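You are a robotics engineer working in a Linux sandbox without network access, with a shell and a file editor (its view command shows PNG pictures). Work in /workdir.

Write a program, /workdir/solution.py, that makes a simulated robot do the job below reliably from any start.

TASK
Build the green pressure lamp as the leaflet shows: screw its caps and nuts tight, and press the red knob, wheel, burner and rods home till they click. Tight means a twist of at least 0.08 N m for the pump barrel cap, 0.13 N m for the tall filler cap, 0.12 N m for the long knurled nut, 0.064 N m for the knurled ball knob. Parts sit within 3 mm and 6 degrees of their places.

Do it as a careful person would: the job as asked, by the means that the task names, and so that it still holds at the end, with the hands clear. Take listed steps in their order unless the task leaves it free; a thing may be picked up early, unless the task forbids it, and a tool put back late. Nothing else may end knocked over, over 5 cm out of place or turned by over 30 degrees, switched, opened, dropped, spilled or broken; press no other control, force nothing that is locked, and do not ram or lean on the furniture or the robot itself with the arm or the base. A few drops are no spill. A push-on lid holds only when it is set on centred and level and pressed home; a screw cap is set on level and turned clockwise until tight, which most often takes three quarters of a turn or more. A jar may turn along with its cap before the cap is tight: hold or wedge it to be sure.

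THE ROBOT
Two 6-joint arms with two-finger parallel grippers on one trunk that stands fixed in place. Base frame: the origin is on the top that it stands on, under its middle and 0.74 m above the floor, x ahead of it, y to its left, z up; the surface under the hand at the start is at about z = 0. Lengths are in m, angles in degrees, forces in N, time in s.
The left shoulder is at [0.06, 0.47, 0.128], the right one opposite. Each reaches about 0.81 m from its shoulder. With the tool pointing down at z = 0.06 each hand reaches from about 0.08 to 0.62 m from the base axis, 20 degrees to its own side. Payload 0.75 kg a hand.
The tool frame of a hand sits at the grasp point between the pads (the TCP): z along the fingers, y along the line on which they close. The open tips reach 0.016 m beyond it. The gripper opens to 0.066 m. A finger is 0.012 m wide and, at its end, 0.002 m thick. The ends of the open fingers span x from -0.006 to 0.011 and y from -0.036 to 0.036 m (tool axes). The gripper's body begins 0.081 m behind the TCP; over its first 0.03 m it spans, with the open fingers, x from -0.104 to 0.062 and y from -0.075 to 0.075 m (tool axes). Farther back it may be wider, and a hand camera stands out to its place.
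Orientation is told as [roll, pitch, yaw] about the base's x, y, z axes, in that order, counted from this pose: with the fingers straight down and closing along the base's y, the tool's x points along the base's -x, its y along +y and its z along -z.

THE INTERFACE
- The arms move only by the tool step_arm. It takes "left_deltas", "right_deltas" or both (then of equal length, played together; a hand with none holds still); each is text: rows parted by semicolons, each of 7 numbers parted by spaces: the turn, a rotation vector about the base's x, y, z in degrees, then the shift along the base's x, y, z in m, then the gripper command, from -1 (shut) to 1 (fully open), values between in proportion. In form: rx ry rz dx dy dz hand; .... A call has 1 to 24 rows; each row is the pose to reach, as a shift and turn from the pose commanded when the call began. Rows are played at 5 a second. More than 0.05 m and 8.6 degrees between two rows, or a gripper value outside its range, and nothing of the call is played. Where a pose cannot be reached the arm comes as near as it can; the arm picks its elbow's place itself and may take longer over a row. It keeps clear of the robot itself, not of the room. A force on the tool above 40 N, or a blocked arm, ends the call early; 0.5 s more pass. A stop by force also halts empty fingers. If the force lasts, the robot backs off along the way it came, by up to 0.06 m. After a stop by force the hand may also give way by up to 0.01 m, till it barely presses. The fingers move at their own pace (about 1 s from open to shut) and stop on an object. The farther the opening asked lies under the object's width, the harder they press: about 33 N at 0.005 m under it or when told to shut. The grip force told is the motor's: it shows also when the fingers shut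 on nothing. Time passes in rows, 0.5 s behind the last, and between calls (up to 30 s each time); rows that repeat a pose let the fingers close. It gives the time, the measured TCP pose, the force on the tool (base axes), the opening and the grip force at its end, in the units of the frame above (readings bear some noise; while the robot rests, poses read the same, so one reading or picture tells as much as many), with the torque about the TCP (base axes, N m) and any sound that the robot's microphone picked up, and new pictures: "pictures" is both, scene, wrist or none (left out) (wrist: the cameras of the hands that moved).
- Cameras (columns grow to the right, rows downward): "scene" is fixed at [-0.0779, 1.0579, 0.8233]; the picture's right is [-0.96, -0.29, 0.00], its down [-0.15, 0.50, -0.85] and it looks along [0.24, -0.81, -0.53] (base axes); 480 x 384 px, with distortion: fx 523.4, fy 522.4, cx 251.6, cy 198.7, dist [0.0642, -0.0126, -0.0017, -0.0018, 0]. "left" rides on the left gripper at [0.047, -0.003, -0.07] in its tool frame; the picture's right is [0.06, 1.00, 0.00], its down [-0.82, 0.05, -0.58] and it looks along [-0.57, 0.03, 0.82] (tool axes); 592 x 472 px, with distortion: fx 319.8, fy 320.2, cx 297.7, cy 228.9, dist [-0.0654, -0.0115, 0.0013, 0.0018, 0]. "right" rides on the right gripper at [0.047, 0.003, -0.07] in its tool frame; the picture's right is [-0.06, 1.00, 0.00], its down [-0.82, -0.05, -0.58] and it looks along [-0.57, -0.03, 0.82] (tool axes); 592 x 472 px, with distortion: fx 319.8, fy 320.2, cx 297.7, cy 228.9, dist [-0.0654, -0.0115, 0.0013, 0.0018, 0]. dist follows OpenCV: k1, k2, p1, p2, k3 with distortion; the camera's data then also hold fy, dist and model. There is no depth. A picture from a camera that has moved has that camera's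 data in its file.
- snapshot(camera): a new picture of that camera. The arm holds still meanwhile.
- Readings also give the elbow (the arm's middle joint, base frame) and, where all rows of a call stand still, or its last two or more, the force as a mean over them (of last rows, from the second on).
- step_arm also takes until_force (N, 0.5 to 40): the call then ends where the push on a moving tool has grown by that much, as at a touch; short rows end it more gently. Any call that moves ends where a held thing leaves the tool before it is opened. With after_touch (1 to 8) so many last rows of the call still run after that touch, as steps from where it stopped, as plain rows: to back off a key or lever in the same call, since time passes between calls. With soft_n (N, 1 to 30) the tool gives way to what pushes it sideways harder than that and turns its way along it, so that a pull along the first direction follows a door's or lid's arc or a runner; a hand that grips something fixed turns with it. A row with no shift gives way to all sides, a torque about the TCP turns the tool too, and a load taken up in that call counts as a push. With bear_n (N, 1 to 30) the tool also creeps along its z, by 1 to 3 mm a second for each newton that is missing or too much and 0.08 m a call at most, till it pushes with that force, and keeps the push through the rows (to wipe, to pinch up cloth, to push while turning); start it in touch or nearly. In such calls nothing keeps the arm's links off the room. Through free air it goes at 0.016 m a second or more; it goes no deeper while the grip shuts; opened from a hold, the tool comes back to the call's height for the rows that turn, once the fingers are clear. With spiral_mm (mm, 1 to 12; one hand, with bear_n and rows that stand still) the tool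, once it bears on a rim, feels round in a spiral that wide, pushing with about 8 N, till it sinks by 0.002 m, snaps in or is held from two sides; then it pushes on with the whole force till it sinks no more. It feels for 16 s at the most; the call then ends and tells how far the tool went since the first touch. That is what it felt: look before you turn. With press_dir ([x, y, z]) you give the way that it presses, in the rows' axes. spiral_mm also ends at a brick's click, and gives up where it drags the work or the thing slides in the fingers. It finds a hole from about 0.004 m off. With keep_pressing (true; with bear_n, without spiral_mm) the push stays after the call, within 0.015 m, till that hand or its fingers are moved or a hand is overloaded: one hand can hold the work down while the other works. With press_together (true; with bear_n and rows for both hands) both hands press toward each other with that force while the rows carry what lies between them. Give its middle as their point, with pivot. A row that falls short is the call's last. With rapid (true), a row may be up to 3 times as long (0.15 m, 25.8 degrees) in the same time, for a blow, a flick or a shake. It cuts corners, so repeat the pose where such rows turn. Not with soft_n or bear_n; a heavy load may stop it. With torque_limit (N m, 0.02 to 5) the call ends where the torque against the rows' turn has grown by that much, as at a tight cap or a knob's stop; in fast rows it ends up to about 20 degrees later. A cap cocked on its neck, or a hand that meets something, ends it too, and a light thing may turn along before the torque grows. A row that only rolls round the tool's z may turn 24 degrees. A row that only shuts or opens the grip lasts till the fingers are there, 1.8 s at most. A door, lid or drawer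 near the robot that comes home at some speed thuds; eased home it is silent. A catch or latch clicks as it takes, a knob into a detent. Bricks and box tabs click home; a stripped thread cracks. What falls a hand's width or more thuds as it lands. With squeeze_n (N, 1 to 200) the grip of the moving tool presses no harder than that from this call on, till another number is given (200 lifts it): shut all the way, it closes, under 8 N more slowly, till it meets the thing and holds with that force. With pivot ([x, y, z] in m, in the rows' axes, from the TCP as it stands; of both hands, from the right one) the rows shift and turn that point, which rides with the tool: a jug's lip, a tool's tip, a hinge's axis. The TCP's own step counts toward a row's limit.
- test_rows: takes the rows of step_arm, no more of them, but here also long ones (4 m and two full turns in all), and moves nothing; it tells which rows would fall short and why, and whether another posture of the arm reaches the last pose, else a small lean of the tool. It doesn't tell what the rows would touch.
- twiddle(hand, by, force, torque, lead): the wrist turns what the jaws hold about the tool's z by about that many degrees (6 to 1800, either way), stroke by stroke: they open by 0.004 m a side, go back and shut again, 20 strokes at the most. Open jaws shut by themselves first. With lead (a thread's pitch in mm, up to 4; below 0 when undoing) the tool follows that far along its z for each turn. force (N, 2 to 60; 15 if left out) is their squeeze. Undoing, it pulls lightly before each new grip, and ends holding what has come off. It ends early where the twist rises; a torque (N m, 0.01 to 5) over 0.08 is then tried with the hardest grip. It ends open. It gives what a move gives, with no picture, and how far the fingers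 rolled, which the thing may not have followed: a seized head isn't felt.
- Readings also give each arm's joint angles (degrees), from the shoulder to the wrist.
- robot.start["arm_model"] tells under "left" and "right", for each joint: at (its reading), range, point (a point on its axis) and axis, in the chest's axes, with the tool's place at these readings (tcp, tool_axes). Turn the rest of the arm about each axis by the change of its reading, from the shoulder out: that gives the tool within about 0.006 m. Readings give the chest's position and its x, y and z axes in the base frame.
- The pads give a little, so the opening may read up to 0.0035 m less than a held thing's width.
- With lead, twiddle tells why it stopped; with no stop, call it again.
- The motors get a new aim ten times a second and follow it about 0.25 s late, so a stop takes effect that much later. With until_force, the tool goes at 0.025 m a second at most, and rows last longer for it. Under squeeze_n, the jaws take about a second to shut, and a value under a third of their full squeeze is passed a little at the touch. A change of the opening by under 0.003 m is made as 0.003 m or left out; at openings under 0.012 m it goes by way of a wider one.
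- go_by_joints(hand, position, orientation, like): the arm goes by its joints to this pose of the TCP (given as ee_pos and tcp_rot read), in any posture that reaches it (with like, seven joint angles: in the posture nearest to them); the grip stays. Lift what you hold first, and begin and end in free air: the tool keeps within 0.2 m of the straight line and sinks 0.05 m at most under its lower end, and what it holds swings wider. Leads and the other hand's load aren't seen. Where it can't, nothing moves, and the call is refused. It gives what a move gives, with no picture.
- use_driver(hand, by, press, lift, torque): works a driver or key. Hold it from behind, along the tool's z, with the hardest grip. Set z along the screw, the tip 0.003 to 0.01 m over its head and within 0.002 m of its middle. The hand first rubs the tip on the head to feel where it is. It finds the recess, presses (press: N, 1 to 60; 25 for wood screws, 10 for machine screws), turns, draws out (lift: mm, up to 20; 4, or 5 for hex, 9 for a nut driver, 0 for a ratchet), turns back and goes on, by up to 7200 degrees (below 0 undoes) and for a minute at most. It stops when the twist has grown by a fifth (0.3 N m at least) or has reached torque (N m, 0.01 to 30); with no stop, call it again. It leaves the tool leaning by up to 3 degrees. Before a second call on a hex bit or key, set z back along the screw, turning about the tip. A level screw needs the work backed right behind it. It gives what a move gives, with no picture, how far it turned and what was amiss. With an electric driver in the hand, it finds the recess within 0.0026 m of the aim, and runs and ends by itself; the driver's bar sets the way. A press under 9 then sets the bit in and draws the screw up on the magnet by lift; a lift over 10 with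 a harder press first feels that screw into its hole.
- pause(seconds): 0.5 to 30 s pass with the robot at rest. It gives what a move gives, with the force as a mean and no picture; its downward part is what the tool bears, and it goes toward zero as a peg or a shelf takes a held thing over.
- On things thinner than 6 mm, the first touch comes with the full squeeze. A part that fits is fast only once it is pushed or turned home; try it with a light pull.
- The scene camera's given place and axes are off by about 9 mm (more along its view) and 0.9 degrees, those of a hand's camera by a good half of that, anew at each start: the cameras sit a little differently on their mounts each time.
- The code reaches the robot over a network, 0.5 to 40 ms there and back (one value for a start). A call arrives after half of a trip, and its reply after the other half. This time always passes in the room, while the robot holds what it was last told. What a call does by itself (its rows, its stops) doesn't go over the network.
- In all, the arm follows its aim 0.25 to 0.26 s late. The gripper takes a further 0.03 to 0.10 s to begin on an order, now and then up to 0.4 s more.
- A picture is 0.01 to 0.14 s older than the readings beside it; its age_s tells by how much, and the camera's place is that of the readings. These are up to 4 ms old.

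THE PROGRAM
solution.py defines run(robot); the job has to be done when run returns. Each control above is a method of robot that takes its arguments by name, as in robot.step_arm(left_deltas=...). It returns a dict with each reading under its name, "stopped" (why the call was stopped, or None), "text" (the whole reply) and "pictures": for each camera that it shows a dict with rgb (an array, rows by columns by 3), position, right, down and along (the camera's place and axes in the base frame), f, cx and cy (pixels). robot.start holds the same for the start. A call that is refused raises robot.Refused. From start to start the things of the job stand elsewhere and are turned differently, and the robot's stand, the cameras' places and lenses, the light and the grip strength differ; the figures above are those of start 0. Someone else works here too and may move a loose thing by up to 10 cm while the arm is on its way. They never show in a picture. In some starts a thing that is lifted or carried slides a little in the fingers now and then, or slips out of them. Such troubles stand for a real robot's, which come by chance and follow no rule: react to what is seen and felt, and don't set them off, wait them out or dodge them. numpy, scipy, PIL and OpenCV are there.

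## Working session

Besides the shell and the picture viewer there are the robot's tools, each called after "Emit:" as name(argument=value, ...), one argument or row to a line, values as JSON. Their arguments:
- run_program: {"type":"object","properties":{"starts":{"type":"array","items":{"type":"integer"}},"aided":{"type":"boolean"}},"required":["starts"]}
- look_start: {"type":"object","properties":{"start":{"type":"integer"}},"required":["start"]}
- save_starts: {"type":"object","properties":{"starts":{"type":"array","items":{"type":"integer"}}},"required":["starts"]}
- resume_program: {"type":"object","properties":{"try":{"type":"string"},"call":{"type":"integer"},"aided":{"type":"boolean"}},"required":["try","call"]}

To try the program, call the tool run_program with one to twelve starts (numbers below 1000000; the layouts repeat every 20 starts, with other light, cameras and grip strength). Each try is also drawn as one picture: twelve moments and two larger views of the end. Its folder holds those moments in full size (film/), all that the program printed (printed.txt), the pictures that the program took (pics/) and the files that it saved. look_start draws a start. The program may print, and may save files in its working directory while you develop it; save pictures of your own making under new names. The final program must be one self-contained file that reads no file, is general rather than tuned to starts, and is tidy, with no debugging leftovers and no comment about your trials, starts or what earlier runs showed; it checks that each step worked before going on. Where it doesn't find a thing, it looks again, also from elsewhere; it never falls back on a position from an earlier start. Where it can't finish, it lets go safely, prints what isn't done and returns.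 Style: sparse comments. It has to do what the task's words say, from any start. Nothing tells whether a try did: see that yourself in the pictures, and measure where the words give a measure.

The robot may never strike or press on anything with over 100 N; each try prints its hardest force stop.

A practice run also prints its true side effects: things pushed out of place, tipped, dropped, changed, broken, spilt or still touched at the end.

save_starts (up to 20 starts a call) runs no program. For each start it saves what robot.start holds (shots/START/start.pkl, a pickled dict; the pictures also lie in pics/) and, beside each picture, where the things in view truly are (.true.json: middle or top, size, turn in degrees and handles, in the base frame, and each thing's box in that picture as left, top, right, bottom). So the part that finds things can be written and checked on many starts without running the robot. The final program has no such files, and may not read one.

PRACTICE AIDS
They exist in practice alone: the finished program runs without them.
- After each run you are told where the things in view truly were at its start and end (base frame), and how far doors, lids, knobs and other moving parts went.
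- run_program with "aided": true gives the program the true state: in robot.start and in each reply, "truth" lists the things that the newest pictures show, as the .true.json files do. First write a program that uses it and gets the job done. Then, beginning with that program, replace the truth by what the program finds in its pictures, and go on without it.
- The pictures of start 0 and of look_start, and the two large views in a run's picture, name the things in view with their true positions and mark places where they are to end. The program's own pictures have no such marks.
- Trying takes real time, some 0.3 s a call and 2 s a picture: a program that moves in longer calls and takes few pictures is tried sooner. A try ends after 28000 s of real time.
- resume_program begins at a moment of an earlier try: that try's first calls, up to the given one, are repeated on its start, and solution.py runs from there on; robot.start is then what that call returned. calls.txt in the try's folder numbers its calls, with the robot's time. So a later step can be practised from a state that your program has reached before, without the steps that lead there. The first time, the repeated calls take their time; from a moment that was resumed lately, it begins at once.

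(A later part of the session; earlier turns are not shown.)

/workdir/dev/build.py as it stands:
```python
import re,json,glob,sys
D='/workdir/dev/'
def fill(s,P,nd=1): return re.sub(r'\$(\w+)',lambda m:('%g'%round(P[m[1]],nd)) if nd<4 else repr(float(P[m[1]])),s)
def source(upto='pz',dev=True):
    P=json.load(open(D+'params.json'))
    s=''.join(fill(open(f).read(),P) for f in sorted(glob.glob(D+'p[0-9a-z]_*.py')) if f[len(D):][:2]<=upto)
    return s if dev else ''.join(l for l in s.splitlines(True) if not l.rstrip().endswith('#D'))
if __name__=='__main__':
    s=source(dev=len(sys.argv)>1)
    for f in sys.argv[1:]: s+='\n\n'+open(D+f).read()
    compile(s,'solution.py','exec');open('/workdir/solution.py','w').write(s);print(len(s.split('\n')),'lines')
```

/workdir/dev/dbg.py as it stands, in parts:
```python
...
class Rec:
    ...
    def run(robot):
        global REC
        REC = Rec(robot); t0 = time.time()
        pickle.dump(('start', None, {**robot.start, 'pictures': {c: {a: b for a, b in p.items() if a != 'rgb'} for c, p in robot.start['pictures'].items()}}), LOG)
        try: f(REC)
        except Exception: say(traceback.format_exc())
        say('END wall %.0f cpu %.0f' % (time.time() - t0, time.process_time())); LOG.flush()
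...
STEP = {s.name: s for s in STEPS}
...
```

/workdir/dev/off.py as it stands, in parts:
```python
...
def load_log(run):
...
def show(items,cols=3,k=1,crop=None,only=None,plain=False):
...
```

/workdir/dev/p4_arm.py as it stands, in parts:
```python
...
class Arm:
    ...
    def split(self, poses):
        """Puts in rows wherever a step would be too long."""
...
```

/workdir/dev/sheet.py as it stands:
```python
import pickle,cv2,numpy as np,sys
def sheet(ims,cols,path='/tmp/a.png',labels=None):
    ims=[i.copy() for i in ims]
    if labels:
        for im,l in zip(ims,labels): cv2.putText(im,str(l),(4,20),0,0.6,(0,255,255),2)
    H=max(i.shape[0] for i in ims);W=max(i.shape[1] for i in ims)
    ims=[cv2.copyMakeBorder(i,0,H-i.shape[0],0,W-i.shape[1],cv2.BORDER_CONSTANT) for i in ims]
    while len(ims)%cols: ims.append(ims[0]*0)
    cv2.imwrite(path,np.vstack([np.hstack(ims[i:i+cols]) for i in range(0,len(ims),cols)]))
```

```bash
cd /workdir/runs; cat > /tmp/seg <<'E'
#!/bin/bash
awk -v a="STEP $2\$" '$0~a{f=1;next} /STEP /{f=0} f' /workdir/runs/${R:-013}_start$1/out.txt
E
chmod +x /tmp/seg; cat > /workdir/dev/tw.py <<'E'
import sys,re,subprocess
for a in sys.argv[1:]:
    st,n=a.split(':');L=subprocess.run(['/tmp/seg',st,n],capture_output=True,text=True).stdout.split('\n');o=[];cur=[]
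    for l in L:
        if '   turn ' in l:
            m=re.search(r'turn (\w+) (\S+) (\S+) .*twist (\S+)',l)
            if float(m[2])!=0: cur.append(('!%.0f:'%float(m[3]) if m[1]=='False' else '')+'%d'%round(100*float(m[4])))
        if ' stroke ' in l:
            z=re.search(r'\(\S+ \S+ (\S+)\|',l)[1];y=re.search(r'tank \((\S+) (\S+) (\S+)\|\S+ \S+ (\S+)\)',l);o.append(' '.join(cur)+' z'+z+('T' if 'True' in l else '')+' y%.0f'%float(y[4]));cur=[]
        if 'TROUBLE' in l: o.append(l.split('TROUBLE')[1])
        if ' hold ' in l: pass
        if 'RESULT' in l: o.append(l.split('RESULT')[1][:70])
    print(a,' | '.join(o))
E
cd /workdir/dev; python tw.py "29:pump cap" "30:pump cap" "31:pump cap" "33:pump cap" "29:filler cap" "31:filler cap" "33:filler cap" 32:nut 34:nut 35:nut 36:nut 38:nut
```

```text
29:pump cap 5 4 z71.3 y-0 | 5 3 z70.6 y-2 | 3 4 z69.7 y-3 | 2 8 z69.1 y-5 | 5 6 6 4 z68.3 y-4 | 4 2 7 5 z67.6 y-4 | !20:-14 1 15 14 18 13 19 16 18 16 21 19 19 z67.7T y-6 |  pump cap True 190s (0.0 -58.4 67.8|-1.0 -0.7 -59.2) []
30:pump cap 1 2 z71.8 y-1 | 5 7 z71.2 y-1 | 3 5 z70.6 y-1 | 6 3 z70.0 y-2 | 6 5 z69.3 y-3 | 2 !177:-18 3 18 40 z67.8T y-5 | !3:-17 1 16 10 15 19 20 22 z70.4T y-7 |  the pump cap is not tight | !7:-19 3 14 16 16 17 10 21 z69.8T y-8 |  the pump cap is not tight |  the pump cap does not go on |  pump cap False 425s (-6.6 -59.7 91.5|-6.6 1.2 11.4) []
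31:pump cap 1 -2 z71.9 y-1 | 6 4 z71.2 y-3 | 3 5 z70.7 y-4 | 4 3 z69.9 y-5 | 4 2 z69.2 y-7 | 5 2 4 z68.7 y-7 | 9 6 6 z68.2 y-8 | 12 !63:-13 2 18 19 25 z68.1T y-10 |  pump cap True 194s (-0.3 -58.8 67.9|-2.7 0.2 -30.5) []
33:pump cap  the right arm was stopped | 4 3 z71.5 y-2 | 4 4 z70.6 y-2 | 4 6 z69.7 y-4 | 7 8 z69.0 y-5 | 5 7 4 5 z68.2 y-6 | 3 1 1 14 z67.5 y-5 | !5:-18 -3 15 13 14 19 14 24 z67.6T y-6 |  pump cap True 226s (-2.3 -58.4 67.9|-0.3 -1.1 -60.9) []
29:filler cap 4 8 z73.5 y-6 | 0 4 z73.0 y-7 | 7 1 z72.3 y-7 | 3 8 z71.3 y-7 | 5 4 z70.3 y-7 | 5 6 2 9 z69.7 y-7 | !5:-16 8 16 15 19 22 22 24 29 z69.3T y-7 |  filler cap True 179s (-0.2 59.1 69.4|3.1 0.3 -15.5) []
31:filler cap 5 2 z73.1 y-17 | 5 4 z72.5 y-18 | 8 4 z71.8 y-18 | 9 6 z71.0 y-18 | 4 4 z70.1 y-20 | 5 3 5 6 z69.3 y-20 | !8:-18 2 18 24 21 18 18 20 21 15 20 23 21 z69.1T y-24 |  filler cap True 207s (0.0 58.1 69.1|1.0 0.7 16.6) []
33:filler cap 1 3 z72.7 y-10 | -1 1 z71.9 y-10 | 3 4 z71.3 y-10 | 5 3 z70.8 y-8 | 3 3 z70.3 y-7 | 7 2 9 2 z69.5 y-7 | !43:-12 8 20 15 18 23 24 20 27 24 27 27 31 z69.3T y-7 |  filler cap True 182s (1.9 58.8 69.5|3.5 -0.7 -59.0) []
32:nut  the nut is not where it was | 4 4 z120.1 y1 | 3 2 z119.5 y2 | 1 0 z119.2 y2 | 5 5 z118.3 y3 | 1 5 z117.7 y3 | 4 6 z117.6 y3 | 5 3 z117.3 y3 | 2 13 z116.7 y2 | !29:-13 13 17 20 21 19 20 25 22 21 22 22 24 z115.4T y2 |  nut True 321s (-26.4 0.7 115.4|1.4 -0.1 -54.5) []
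34:nut 5 7 z120.0 y1 | 2 7 z119.5 y2 | 3 3 z119.0 y2 | 3 5 z118.6 y2 | -2 6 z118.2 y1 | 6 2 z118.0 y2 | 3 4 z117.1 y2 | 4 5 z116.3 y2 | !27:-11 11 16 15 18 17 15 15 18 19 11 15 18 z114.9 y2 |  the nut is not tight | !3:-17 7 18 19 13 13 13 17 20 20 20 17 19 z114.8 y2 | !12:-13 1 12 11 15 21 20 16 22 23 22 18 23 z115.0T y0 |  nut True 312s (-26.6 0.2 115.2|1.6 0.6 -78.4) []
35:nut 4 3 z119.3 y-1 | 1 3 z118.9 y-1 | 2 7 z118.5 y-0 | 4 5 z117.9 y-1 | 4 5 z117.0 y-1 | 1 8 z116.4 y-1 | 2 6 7 4 z115.9 y-1 | 5 7 4 6 z115.4 y-1 | !37:-16 2 16 16 18 18 21 19 18 19 21 18 20 z114.7T y-2 |  nut True 263s (-26.1 0.5 114.4|1.6 -0.1 -56.8) []
36:nut 6 3 z119.9 y1 | 2 4 z119.3 y1 | 4 1 z118.9 y1 | 3 8 z118.6 y1 | 1 3 z117.9 y1 | 4 -1 z117.4 y2 | 6 4 z116.8 y2 | 8 2 0 5 z116.0 y2 | 5 !81:-16 14 16 19 23 25 24 25 23 28 z116.1T y2 |  nut True 277s (-27.0 0.4 115.5|1.1 -0.6 -35.2) []
38:nut 1 2 z118.5 y-1 | 3 5 z118.5 y-1 | 4 3 z118.0 y-1 | 5 0 z117.4 y-1 | 7 4 z116.6 y-1 | 2 5 9 7 z116.4 y0 | 3 0 3 3 z115.8 y-0 | 4 6 3 15 z115.7 y0 | !30:-8 9 16 22 17 24 21 21 22 26 21 25 21 z114.5T y-1 |  nut True 268s (-26.9 0.4 114.6|0.7 0.6 -79.4) []
```

```bash
cd /workdir/dev; /tmp/seg 30 "pump cap" | grep -B14 -m1 "TROUBLE" | grep -v creep | cut -c1-170;  python tw.py 34:ball 35:ball 36:ball 37:ball 39:ball; /tmp/seg 35 ball | grep hold
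```

```text
314/340   fit l313r314 ['pump cap'] 0.41 [31, 131] cam 0.1 pump cap 3.0
314/340    observe pump cap True (-5.0 -58.1 82.7|0.6 -2.7 -81.4) local (0.8 -58.4 70.4|0.8 -2.7 -74.9)
314/340    stroke True (0.8 -58.4 70.4|0.8 -2.7 -74.9) tank (0.8 0.1 12.3|-0.0 0.1 -6.6)
316/343   fit l316 22 0.25 [1037] cam 0.0 
316/343   fit l316 22 0.25 [1037] cam 0.0 
316/343   fit l316 22 0.25 [1037] cam 0.0 
316/343   fit l316 22 0.24 [1037] cam 0.0 
316/343   fit l316 22 0.24 [1037] cam 0.0 
316/343   fit l316 22 0.24 [1037] cam 0.0 
317/343   fit r317 22 0.49 [1292] cam 1.4 pump cap 0.5
317/343   fit l316r317 ['pump cap'] 0.46 [55, 86] cam 0.1 pump cap 0.6
317/343   fit l316r317 ['pump cap'] 0.46 [55, 86] cam 0.1 pump cap 0.8
317/343   fit l316r317 ['pump cap'] 0.46 [55, 86] cam 0.1 pump cap 0.9
317/343    observe pump cap True (-5.0 -57.9 82.6|1.1 -2.1 -81.5) local (1.0 -58.4 70.4|1.2 -2.0 -74.8)
317/343 TROUBLE the pump cap is not tight
34:ball 11 z265.1 y-0 | 11 z264.9 y-0 | 15 z264.7 y-0 | 14 z264.5 y-0 | 12 z264.2 y0 | 13 z263.9 y-0 | 14 z263.7 y-0 | 5 7 z263.5 y-0 | 8 14 z263.2 y0 | 6 12 z263.0 y-0 | 5 13 z262.7 y-0 | 2 12 z262.5 y-0 | 6 17 z262.3 y-0 | 7 12 z262.0 y-0 | 4 17 z261.7 y-0 | 6 10 z261.5 y-0 | 5 14 z261.3 y0 | 5 15 z261.0 y0 |  the ball is not tight | 2 12 z260.7 y0 | 5 16 z260.5 y0 | 4 14 z260.3 y0 | 6 13 z260.1 y0 | 7 13 z259.8 y0 | 4 19 z259.6 y0 | 27 17 18 6 13 0 16 9 17 16 14 19 16 z259.4 y-1 | !11:-14 11 31 z259.4T y0 |  ball False 612s (1.1 -0.1 259.3|0.6 0.5 -103.9) []
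35:ball 13 z265.4 y-2 | 13 z265.1 y-2 | 12 z264.8 y-3 | 10 z264.7 y-3 | 15 z264.4 y-3 | 14 z264.2 y-2 | 13 z263.9 y-3 | 15 z263.6 y-3 | 3 16 z263.4 y-3 | 5 14 z263.2 y-3 | 7 10 z262.9 y-3 | 6 15 z262.6 y-4 | 6 14 z262.4 y-4 | 10 16 z262.2 y-4 | 7 16 z261.8 y-3 | 10 13 z261.6 y-4 | 8 15 z261.4 y-4 | 7 17 z261.2 y-4 |  the ball is not tight | 9 15 z261.0 y-4 | 6 12 z260.8 y-4 | 5 17 z260.5 y-5 | 6 17 z260.3 y-5 | 8 17 z260.0 y-6 | 5 26 33 z259.8T y-6 |  ball True 464s (0.7 0.3 259.8|-1.7 0.8 -76.2) []
36:ball 15 z264.9 y-0 | 16 z264.6 y-0 | 16 z264.3 y-0 | 16 z264.0 y0 | 17 z263.6 y-0 | 8 17 z263.5 y-0 | 5 17 z263.2 y-0 | -1 12 z262.9 y-0 | 8 15 z262.7 y-0 | 4 19 z262.4 y-0 | 4 19 z262.1 y-0 | 4 14 z261.7 y-0 | 4 19 z261.5 y-1 | 2 14 z261.2 y-1 | 2 20 z260.9 y-0 |  the ball is not tight | 2 13 z260.7 y-1 | 3 15 z260.4 y-0 | 1 9 z260.1 y-0 | 6 12 z260.0 y-0 | 6 13 z259.8 y-0 | 4 18 z259.6 y-0 | 8 13 z259.4 y-0 | 3 13 z259.3 y0 | 15 !43:-13 8 22 30 z259.3T y-2 |  the ball does not go on |  the ball is not where it was |  ball False 617s lost []
37:ball  the ball is not where it was | 9 z265.5 y-2 | 12 z265.3 y-2 | 12 z265.1 y-2 | 9 z264.9 y-2 | 5 z264.6 y-2 | 10 z264.4 y-2 | 11 z264.1 y-2 | 10 z263.9 y-2 | 13 z263.6 y-2 | !14:-11 16 10 9 9 1 8 10 9 9 9 9 10 z263.5 y-2 | 5 9 z263.2 y-3 | 9 14 z262.9 y-3 | !9:-16 14 14 13 8 11 11 8 10 14 14 9 12 z262.8 y-5 | 4 12 z262.6 y-6 | 9 11 z262.5 y-6 | 1 13 z262.2 y-6 | 0 11 z262.1 y-6 | 3 17 z261.7 y-6 |  the ball is not tight | 8 10 z261.4 y-5 | 7 9 z261.3 y-5 | 7 8 z261.1 y-6 | 4 9 z260.8 y-6 | !13:-14 14 10 10 10 10 15 11 14 6 13 16 10 z260.7 y-6 | 5 11 z260.3 y-5 | !22:-8 6 8 8 8 9 9 5 9 7 4 10 7 z260.3 y-5 | 7 15 z260.2 y-5 | 10 12 z260.0 y-4 | 7 13 z259.7 y-4 | !6:-19 8 22 18 20 20 26 28 z259.8T y-4 |  ball True 598s (-1.4 -0.9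 259.7|1.4 -1.1 -91.9) []
39:ball 14 z265.7 y1 | 13 z265.4 y1 | 15 z265.2 y1 | 16 z264.9 y1 | 13 z264.7 y1 | 14 z264.5 y1 | 16 z264.2 y1 | 16 z263.9 y2 | 15 z263.6 y2 | 8 11 z263.4 y2 | 2 13 z263.1 y1 | 4 17 z262.9 y1 | 7 13 z262.7 y1 | 6 12 z262.5 y1 | 1 14 z262.2 y0 | 6 14 z262.0 y0 | 2 13 z261.8 y-0 | 6 16 z261.5 y-0 |  the ball is not tight | 6 19 z260.8 y-0 | 6 12 z260.5 y-0 | 3 12 z260.2 y-0 | 6 14 z259.9 y-0 | 9 19 z259.6 y-0 | !21:-21 20 40 z259.6T y-0 |  ball True 499s (-0.4 -1.7 259.6|1.3 -1.3 -29.2) []
1168/1194   hold left cost 8.5 lean 50 turn 30 angle 60 [-70.85   9.39  78.36  24.52  46.78 -30.98]
1168/1194   hold right cost 7.2 lean 40 turn 195 angle 90 [ 45.92  17.98  61.55  38.53  85.19 -67.16]
1373/1497   hold left cost 9.2 lean 50 turn 30 angle 60 [-70.09   9.87  78.18  20.95  45.72 -28.37]
1373/1497   hold right cost 7.4 lean 40 turn 195 angle 90 [ 45.52  17.12  63.75  38.91  84.72 -65.83]
```

```bash
cd /workdir/dev; /tmp/seg 30 "pump cap" | grep -B42 -m1 "TROUBLE" | grep -v creep | head -24 | cut -c1-150; python -c "
from off import *
show([('013_start30',[296,297,313,314,316,317])],3,1)"
```

```text
301/331    at grasp (0.4 0.6 3.0|-0.2 0.2 -0.0)
302/332    gripped opening 28.1 [0.5 0.4 5.2]
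303/333    >> step_arm stopped in row 3 (right hand): the torque grew by the amount asked; the commanded pose is now the measured one stopped in row 3
303/333      turn False 3.0 3.0 [ -2.7  -58.    88.99] [2.  2.4 3.3] twist -0.17 Mtool -0.17 op 28.1
304/334      turn True 4.0 3.0 [ -2.64 -58.05  89.  ] [1.7 1.5 0.8] twist 0.01 Mtool 0.01 op 28.1
305/334      turn True 5.0 3.4 [ -2.97 -57.87  88.98] [-0.8 -0.8 -1.3] twist 0.16 Mtool 0.16 op 28.1
306/335      turn True 6.0 4.6 [ -3.68 -56.91  88.95] [-0.1  0.3 -2.4] twist 0.10 Mtool 0.10 op 28.1
307/336      turn True 7.0 5.7 [ -4.87 -56.44  89.08] [-1.9 -2.  -3. ] twist 0.15 Mtool 0.15 op 28.1
308/337      turn True 8.0 6.4 [ -4.85 -56.46  89.  ] [2.1 4.8 0. ] twist 0.19 Mtool 0.19 op 28.1
309/337      turn True 9.0 7.2 [ -5.08 -56.55  88.98] [-4.4 -3.  -1.4] twist 0.20 Mtool 0.20 op 28.1
310/338      turn True 10.0 8.3 [ -5.21 -56.16  89.07] [-1.1  1.9  1. ] twist 0.22 Mtool 0.22 op 28.1
313/340   fit l313 22 0.27 [980] cam 0.0 
313/340   fit l313 22 0.27 [980] cam 0.0 
313/340   fit l313 22 0.26 [980] cam 0.0 
313/340   fit l313 22 0.25 [980] cam 0.0 
313/340   fit l313 22 0.25 [980] cam 0.0 
313/340   fit l313 22 0.25 [980] cam 0.0 
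314/340   fit r314 22 0.29 [908] cam 0.0 
314/340   fit r314 22 0.29 [908] cam 0.0 
314/340   fit r314 22 0.28 [908] cam 0.0 
314/340   fit r314 22 0.28 [908] cam 0.0 
314/340   fit r314 22 0.28 [908] cam 0.0 
314/340   fit r314 22 0.28 [908] cam 0.0 
314/340   fit l313r314 ['pump cap'] 0.41 [32, 132] cam 0.3 pump cap 2.9Traceback (most recent call last):
  File "<string>", line 3, in <module>
    show([('013_start30',[296,297,313,314,316,317])],3,1)
    ~~~~^^^^^^^^^^^^^^^^^^^^^^^^^^^^^^^^^^^^^^^^^^^^^^^^^
  File "/workdir/dev/off.py", line 64, in show
    else: ims.append(pic(d,calls,n)['rgb'][::-1,::-1,::-1])
                     ~~~^^^^^^^^^^^
  File "/workdir/dev/off.py", line 45, in pic
    P=calls[n][2]['pictures'];cam=cam or list(P)[0]
                                         ~~~~~~~^^^
IndexError: list index out of range
```

View /tmp/a.png

```text
The path /tmp/a.png does not exist. Please provide a valid path.
```

```bash
cd /workdir/dev; /tmp/seg 30 "pump cap" | grep -B62 -m1 "TROUBLE" | grep -v creep | head -19 | cut -c1-150; python -c "
from off import *
show([('013_start30',[289,290,313,314,316,317])],3,1)"
```

```text
286/313   fit l286 21 0.30 [855] cam 0.0 
287/313   fit r287 21 0.41 [689] cam 0.4 plunger 0.8
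287/313   fit l286r287 ['pump cap'] 0.64 [31, 85] cam 0.0 
287/313    observe pump cap True (-2.6 -58.3 83.8|-0.0 -1.2 -80.6) local (0.2 -58.6 71.6|0.1 -1.3 -75.0)
287/313   hold left cost 16.4 lean 20 turn 0 angle 30 [-64.3   41.33  53.23  -4.16  67.29  16.91]
287/313   hold right cost 2.0 lean 0 turn 180 angle 180 [ 57.17  20.88  85.1    0.89  72.8  -37.28]
287/313   watch 55 best 3.01 own 0.12 far 0.25
291/323   fit r291 22 0.45 [1067] cam 0.2 
291/323   fit r291 ['pump cap'] 0.57 [99] cam 0.0 
291/323   fit r291 ['pump cap'] 0.57 [99] cam 0.0 
291/323   fit r291 ['pump cap'] 0.57 [99] cam 0.0 
293/324   fit r293 22 0.43 [1007] cam 0.1 
293/324   fit r293 ['pump cap'] 0.55 [113] cam 0.0 
293/324   fit r293 ['pump cap'] 0.55 [113] cam 0.0 
293/324   fit r293 ['pump cap'] 0.56 [113] cam 0.0 
301/331    at grasp (0.4 0.6 3.0|-0.2 0.2 -0.0)
302/332    gripped opening 28.1 [0.5 0.4 5.2]
303/333    >> step_arm stopped in row 3 (right hand): the torque grew by the amount asked; the commanded pose is now the measured one stopped in row 3
303/333      turn False 3.0 3.0 [ -2.7  -58.    88.99] [2.  2.4 3.3] twist -0.17 Mtool -0.17 op 28.1Traceback (most recent call last):
  File "<string>", line 3, in <module>
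    show([('013_start30',[289,290,313,314,316,317])],3,1)
    ~~~~^^^^^^^^^^^^^^^^^^^^^^^^^^^^^^^^^^^^^^^^^^^^^^^^^
  File "/workdir/dev/off.py", line 64, in show
    else: ims.append(pic(d,calls,n)['rgb'][::-1,::-1,::-1])
                     ~~~^^^^^^^^^^^
  File "/workdir/dev/off.py", line 45, in pic
    P=calls[n][2]['pictures'];cam=cam or list(P)[0]
                                         ~~~~~~~^^^
IndexError: list index out of range
```

View /tmp/a.png

```text
The path /tmp/a.png does not exist. Please provide a valid path.
```

```bash
cd /workdir/dev; cat >> off.py <<'E'
def snaps(run,a,b,side=None):
    d,calls,fits=load_log(run)
    return [n for n in calls if a<=n<=b and calls[n][0]=='snapshot' and (side is None or calls[n][1]['camera'][0]==side)]
E
/tmp/seg 30 "pump cap" | grep -B32 -m1 "TROUBLE" >/dev/null; grep -E "^2(6[5-9]|7[0-9]|8[0-7])/" ../runs/013_start30/out.txt | grep -v creep | cut -c1-150 | uniq -w 22; python -c "
from off import *
r='013_start30';S=snaps(r,255,290);print(S)
show([(r,S[-6:])],3,1)"
```

```text
268/298   fit l268 21 0.28 [798] cam 0.0 
269/298   fit r269 21 0.34 [548] cam 0.0 
269/298   fit l268 ['finger', 'finger'] 0.36 [82] cam 0.0 
269/298   fit l268r269 ['pump cap'] 0.48 [13, 110] cam 0.0 
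269/298    observe pump cap True (-1.9 -57.1 96.4|-0.5 -0.7 -80.4) local (1.4 -0.4 16.9|-43.9 164.7 -1.3)
269/298    gate 1 (-1.9 -57.1 96.4|-0.5 -0.7 -80.4) off [-0.05  0.26  2.32]
272/302    down (-2.6 -56.0 90.9|0.0 -0.9 -80.6) short -0.2 [1.7 2.8 2.5]
276/305    gate 2 (-1.7 -58.2 88.7|-0.2 0.5 -80.5) off [ 0.37 -0.57  0.43]
282/309    down (-2.0 -58.1 83.2|0.1 0.4 -80.2) short -1.8 [-4.4 -7.7 11.3]
286/313   fit l286 21 0.32 [855] cam 0.0 
287/313   fit r287 21 0.41 [689] cam 0.4 plunger 0.8
287/313   fit l286r287 ['pump cap'] 0.64 [31, 85] cam 0.0 
287/313    observe pump cap True (-2.6 -58.3 83.8|-0.0 -1.2 -80.6) local (0.2 -58.6 71.6|0.1 -1.3 -75.0)
287/313   hold left cost 16.4 lean 20 turn 0 angle 30 [-64.3   41.33  53.23  -4.16  67.29  16.91]
287/313   hold right cost 2.0 lean 0 turn 180 angle 180 [ 57.17  20.88  85.1    0.89  72.8  -37.28]
287/313   watch 55 best 3.01 own 0.12 far 0.25
[263, 264, 268, 269, 286, 287]
```

View /tmp/a.png

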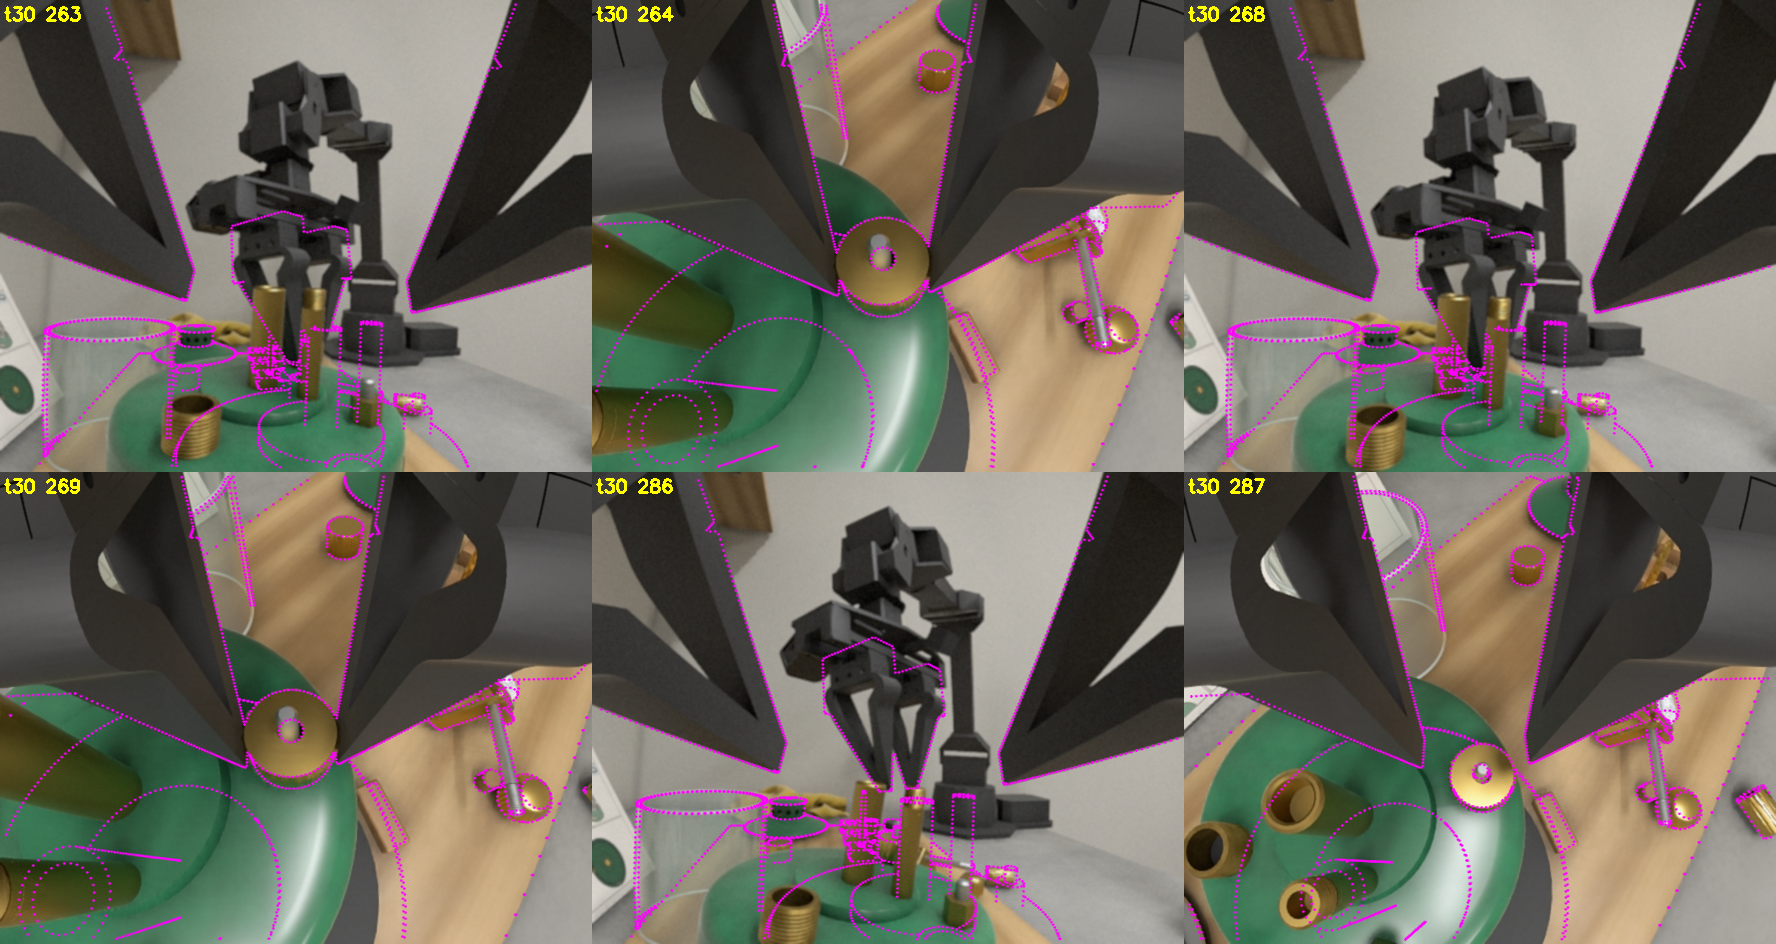

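```bash
cd /workdir/dev; /tmp/seg 30 "pump cap" | grep -A32 -m1 "stroke True" | grep -v creep | cut -c1-170
```

```text
221/261    stroke True (-4.5 -57.5 67.8|0.7 -1.9 -48.4) tank (2.9 0.2 12.2|-0.0 0.1 -4.8)
223/263   fit l223 22 0.50 [902] cam 0.1 
224/263   fit r224 22 0.67 [874] cam 0.2 
224/263   fit l223r224 ['pump cap'] 0.50 [17, 86] cam 0.0 
224/263   fit l223r224 ['pump cap'] 0.50 [17, 86] cam 0.0 
224/263   fit l223r224 ['pump cap'] 0.50 [17, 86] cam 0.0 
224/263    observe pump cap True (-6.1 -56.9 80.1|0.5 -2.1 -53.3) local (-4.3 -57.7 67.8|0.6 -2.2 -48.4)
224/263   plan pump cap right to tank (0.0 -58.0 72.7|0.0 0.0 0.0) cost 1.6 = 0.8 + 0.8 lean -10 turn 30>315 [ 52.  19.  88.  12.  70. 103.] total 1.6
224/263   watch 56 best 3.14 own 0.02 far 0.25
228/270   fit r228 22 0.53 [1143] cam 0.5 
228/270   fit r228 ['pump cap'] 0.60 [88] cam 0.0 
230/271   fit r230 22 0.48 [969] cam 0.2 
230/271   fit r230 ['pump cap'] 0.49 [113] cam 0.0 
230/271   fit r230 ['pump cap'] 0.49 [113] cam 0.0 
230/271   fit r230 ['pump cap'] 0.50 [113] cam 0.0 
237/276    at grasp (-0.8 -0.8 3.1|-0.0 0.8 0.0)
238/277    gripped opening 28.1 [1.8 0.7 6.7]
240/280   fit l240 21 0.25 [873] cam 0.0 
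240/280   fit l240 21 0.26 [873] cam 0.0 
240/280   fit l240 21 0.26 [873] cam 0.0 
240/280   fit l240 21 0.25 [873] cam 0.0 
240/280   fit l240 21 0.25 [873] cam 0.0 
240/280   fit l240 21 0.25 [873] cam 0.0 
241/280   fit r241 21 0.38 [914] cam 0.2 
241/280   fit l240 ['finger', 'finger'] 0.29 [88] cam 0.0 
241/280   fit l240r241 ['pump cap'] 0.47 [16, 113] cam 0.1 pump cap 1.1
```

```bash
cd /workdir/dev; /tmp/seg 32 "rod 2" | grep -v -E "creep|fit|  File|    " | cut -c1-160 | head -40; tail -8 ../runs/013_start32/out.txt | cut -c1-160; echo; /tmp/seg 38 "rod 2" | grep -v -E "creep|fit|  File" | cut -c1-160 | head -24
```

```text
651/735   plan rod 2 left to tank (-42.0 -42.0 114.0|0.0 0.0 0.0) cost 6.9 = 0.5 + 6.3 lean -20 turn 30>120 [-71.  32.  49.   4.  78. 163.] total 6.9
651/735   watch 57 best 2.06 own 0.20 far 0.16
745/818 TROUBLE the rod 2 does not go on
747/820   plan rod 2 left to board (4.0 385.0 12.0|0.0 0.0 0.0) cost 0.9 = 0.0 + 0.9 lean -170 turn 0>30 [ -8.  -5. 126. -24.  67. -60.] total 9.0
747/820 Traceback (most recent call last):
<run_path>.Trouble: the rod 2 does not go on

During handling of the above exception, another exception occurred:

Traceback (most recent call last):
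ValueError: data must be finite, check for nan or inf values

747/820 END wall 1591 cpu 80
                  ~~~~^^^^^^^^^^^^^^^^^^^^^^^^
  File "solution.py", line 1141, in __init__
    self.tree = cKDTree(self.points)
                ~~~~~~~^^^^^^^^^^^^^
  File "scipy/spatial/_ckdtree.pyx", line 560, in scipy.spatial._ckdtree.cKDTree.__init__
ValueError: data must be finite, check for nan or inf values

747/820 END wall 1591 cpu 80

668/728   plan rod 2 left to tank (-42.0 -42.0 114.0|0.0 0.0 0.0) cost 5.9 = 0.5 + 5.4 lean 20 turn 240>300 [-69.  32.  49.  -1.  80.  -8.] total 5.9
668/728   watch 57 best 2.17 own 0.33 far 0.16
681/745    at grasp (1.0 0.4 3.1|-0.4 0.3 -0.4)
682/746    gripped opening 5.5 [-2.4  0.  -0.2]
685/748    observe rod 2 True (-27.5 339.7 58.5|0.3 0.2 0.5) local (24.6 -0.5 74.8|-145.3 -84.8 24.6)
688/754    observe rod 2 True (-47.6 -42.0 155.5|0.6 0.2 59.0) local (25.9 -0.3 73.8|-145.1 -84.7 25.3)
693/757    observe rod 2 True (-46.3 -43.7 144.7|-0.0 0.1 59.3) local (25.5 -0.2 73.9|-145.3 -84.8 25.0)
698/759    observe rod 2 True (-45.8 -43.7 138.6|0.2 0.5 58.9) local (25.2 -0.1 74.0|-145.5 -84.9 24.8)
700/761    gate 0 (-45.6 -43.2 137.2|0.3 0.5 58.9) off [-0.1  -0.06  2.  ]
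703/764    down (-44.8 -43.3 131.6|-0.5 0.3 58.2) short 5.4 [  4.  -13.1  10.3]
707/766    observe rod 2 True (-46.0 -44.0 135.5|-0.8 0.7 58.3) local (24.6 -0.3 73.7|-145.7 -85.1 23.9)
711/769    gate 0 (-46.1 -42.9 137.0|-0.0 0.2 58.5) off [-0.66  0.06  1.87]
716/774    down (-44.7 -43.3 130.9|0.4 -0.4 58.3) short 4.8 [-3.7  4.4 12.1]
720/776    observe rod 2 True (-45.8 -43.7 138.2|0.5 0.0 58.5) local (24.3 -0.4 74.2|-145.7 -85.0 23.8)
724/780    gate 0 (-45.5 -43.5 136.7|1.1 0.3 58.4) off [-0.23 -0.44  1.53]
726/782    down (-43.5 -45.5 128.3|1.6 -0.0 58.0) short 2.1 [  4.1 -11.6  13.7]
731/786    observe rod 2 True (-44.6 -43.7 135.7|-0.7 -0.5 58.0) local (-40.1 -43.7 123.5|-0.8 -0.6 59.2)
735/794   inspect rod 2 [0.51 0.5 ] [0.55 0.46] (-45.4 -42.9 135.7|-0.3 -0.2 58.1)
735/794   plan rod 2 right to tank (-42.0 -42.0 114.0|0.0 0.0 0.0) cost 2.1 = 0.9 + 1.2 lean 20 turn 30>60 [64.  4. 90. -5. 66.  1.] total 2.1
735/794   watch 51 best 2.26 own 0.18 far 0.26
749/814    at grasp (1.0 0.3 0.9|-0.3 -0.5 -0.2)
750/814    gripped opening 9.0 [2.  2.2 0.5]
750/814 TROUBLE the rod 2 is not between the fingers
758/823   inspect rod 2 [0.55 0.5 ] [0.59 0.46] (-45.6 -41.7 137.0|0.9 -0.1 58.1)
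```

```bash
cd /workdir/dev; /tmp/seg 32 "rod 2" | grep -E "gate|down|observe" | cut -c1-140 | head -16; python -c "
from off import *
r='013_start38';S=snaps(r,696,736);print(S)
show([(r,[697,698,706,707,730,731])],4,3,crop=('plate',(-42,-42,25),200),plain=True)"
```

```text
668/754    observe rod 2 True (-27.6 339.9 58.6|-0.1 0.2 0.5) local (-21.8 -0.3 76.0|-41.8 154.9 -7.3)
672/766    observe rod 2 True (-45.9 -44.5 154.0|0.4 0.4 92.5) local (-22.1 0.0 75.3|-41.8 154.7 -7.6)
677/768    observe rod 2 True (-41.7 -45.9 146.6|-0.5 -0.2 92.1) local (-22.1 0.1 75.1|-41.8 154.6 -7.7)
682/771    observe rod 2 True (-43.5 -44.8 135.2|0.4 0.3 92.2) local (-21.9 0.1 75.6|-41.8 154.9 -7.6)
682/771    gate 0 (-43.5 -44.8 135.2|0.4 0.3 92.2) off [ 0.05 -0.05  0.12]
688/777    down (-42.8 -44.7 130.1|-0.9 0.3 91.6) short 4.0 [  3.3 -12.7  12.3]
692/779    observe rod 2 True (-44.4 -43.6 140.2|-0.6 0.8 91.5) local (-22.1 0.4 75.5|-41.8 154.8 -7.9)
696/782    gate 0 (-44.1 -45.2 137.1|-0.3 0.1 91.4) off [-0.48 -0.76  2.09]
702/787    down (-42.9 -44.9 129.9|0.5 -0.7 91.6) short 3.8 [-2.2  1.5 14.1]
706/789    observe rod 2 True (-43.9 -44.7 139.6|0.2 -0.5 91.6) local (-21.9 0.1 75.4|-41.8 154.9 -7.6)
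710/792    gate 0 (-43.4 -45.1 137.2|1.0 -0.2 91.7) off [ 0.09 -0.63  2.12]
716/798    down (-42.6 -45.3 130.9|1.6 -0.7 91.7) short 4.8 [-0.3  1.5 20. ]
720/800    observe rod 2 True (-44.2 -44.2 139.9|2.3 -0.4 91.6) local (-22.9 0.2 75.0|-41.7 154.2 -7.9)
724/803    gate 0 (-42.1 -44.2 137.1|2.7 -1.1 91.7) off [1.18 0.2  2.04]
725/805    down (-41.9 -45.0 130.6|2.3 -1.6 91.1) short 4.5 [ 1.6 -5.5 12.1]
729/806    observe rod 2 True (-44.1 -44.0 140.5|3.0 -1.0 91.1) local (-23.3 0.7 74.2|-41.6 153.7 -8.5)
[697, 698, 706, 707, 719, 720, 730, 731, 733, 735]
```

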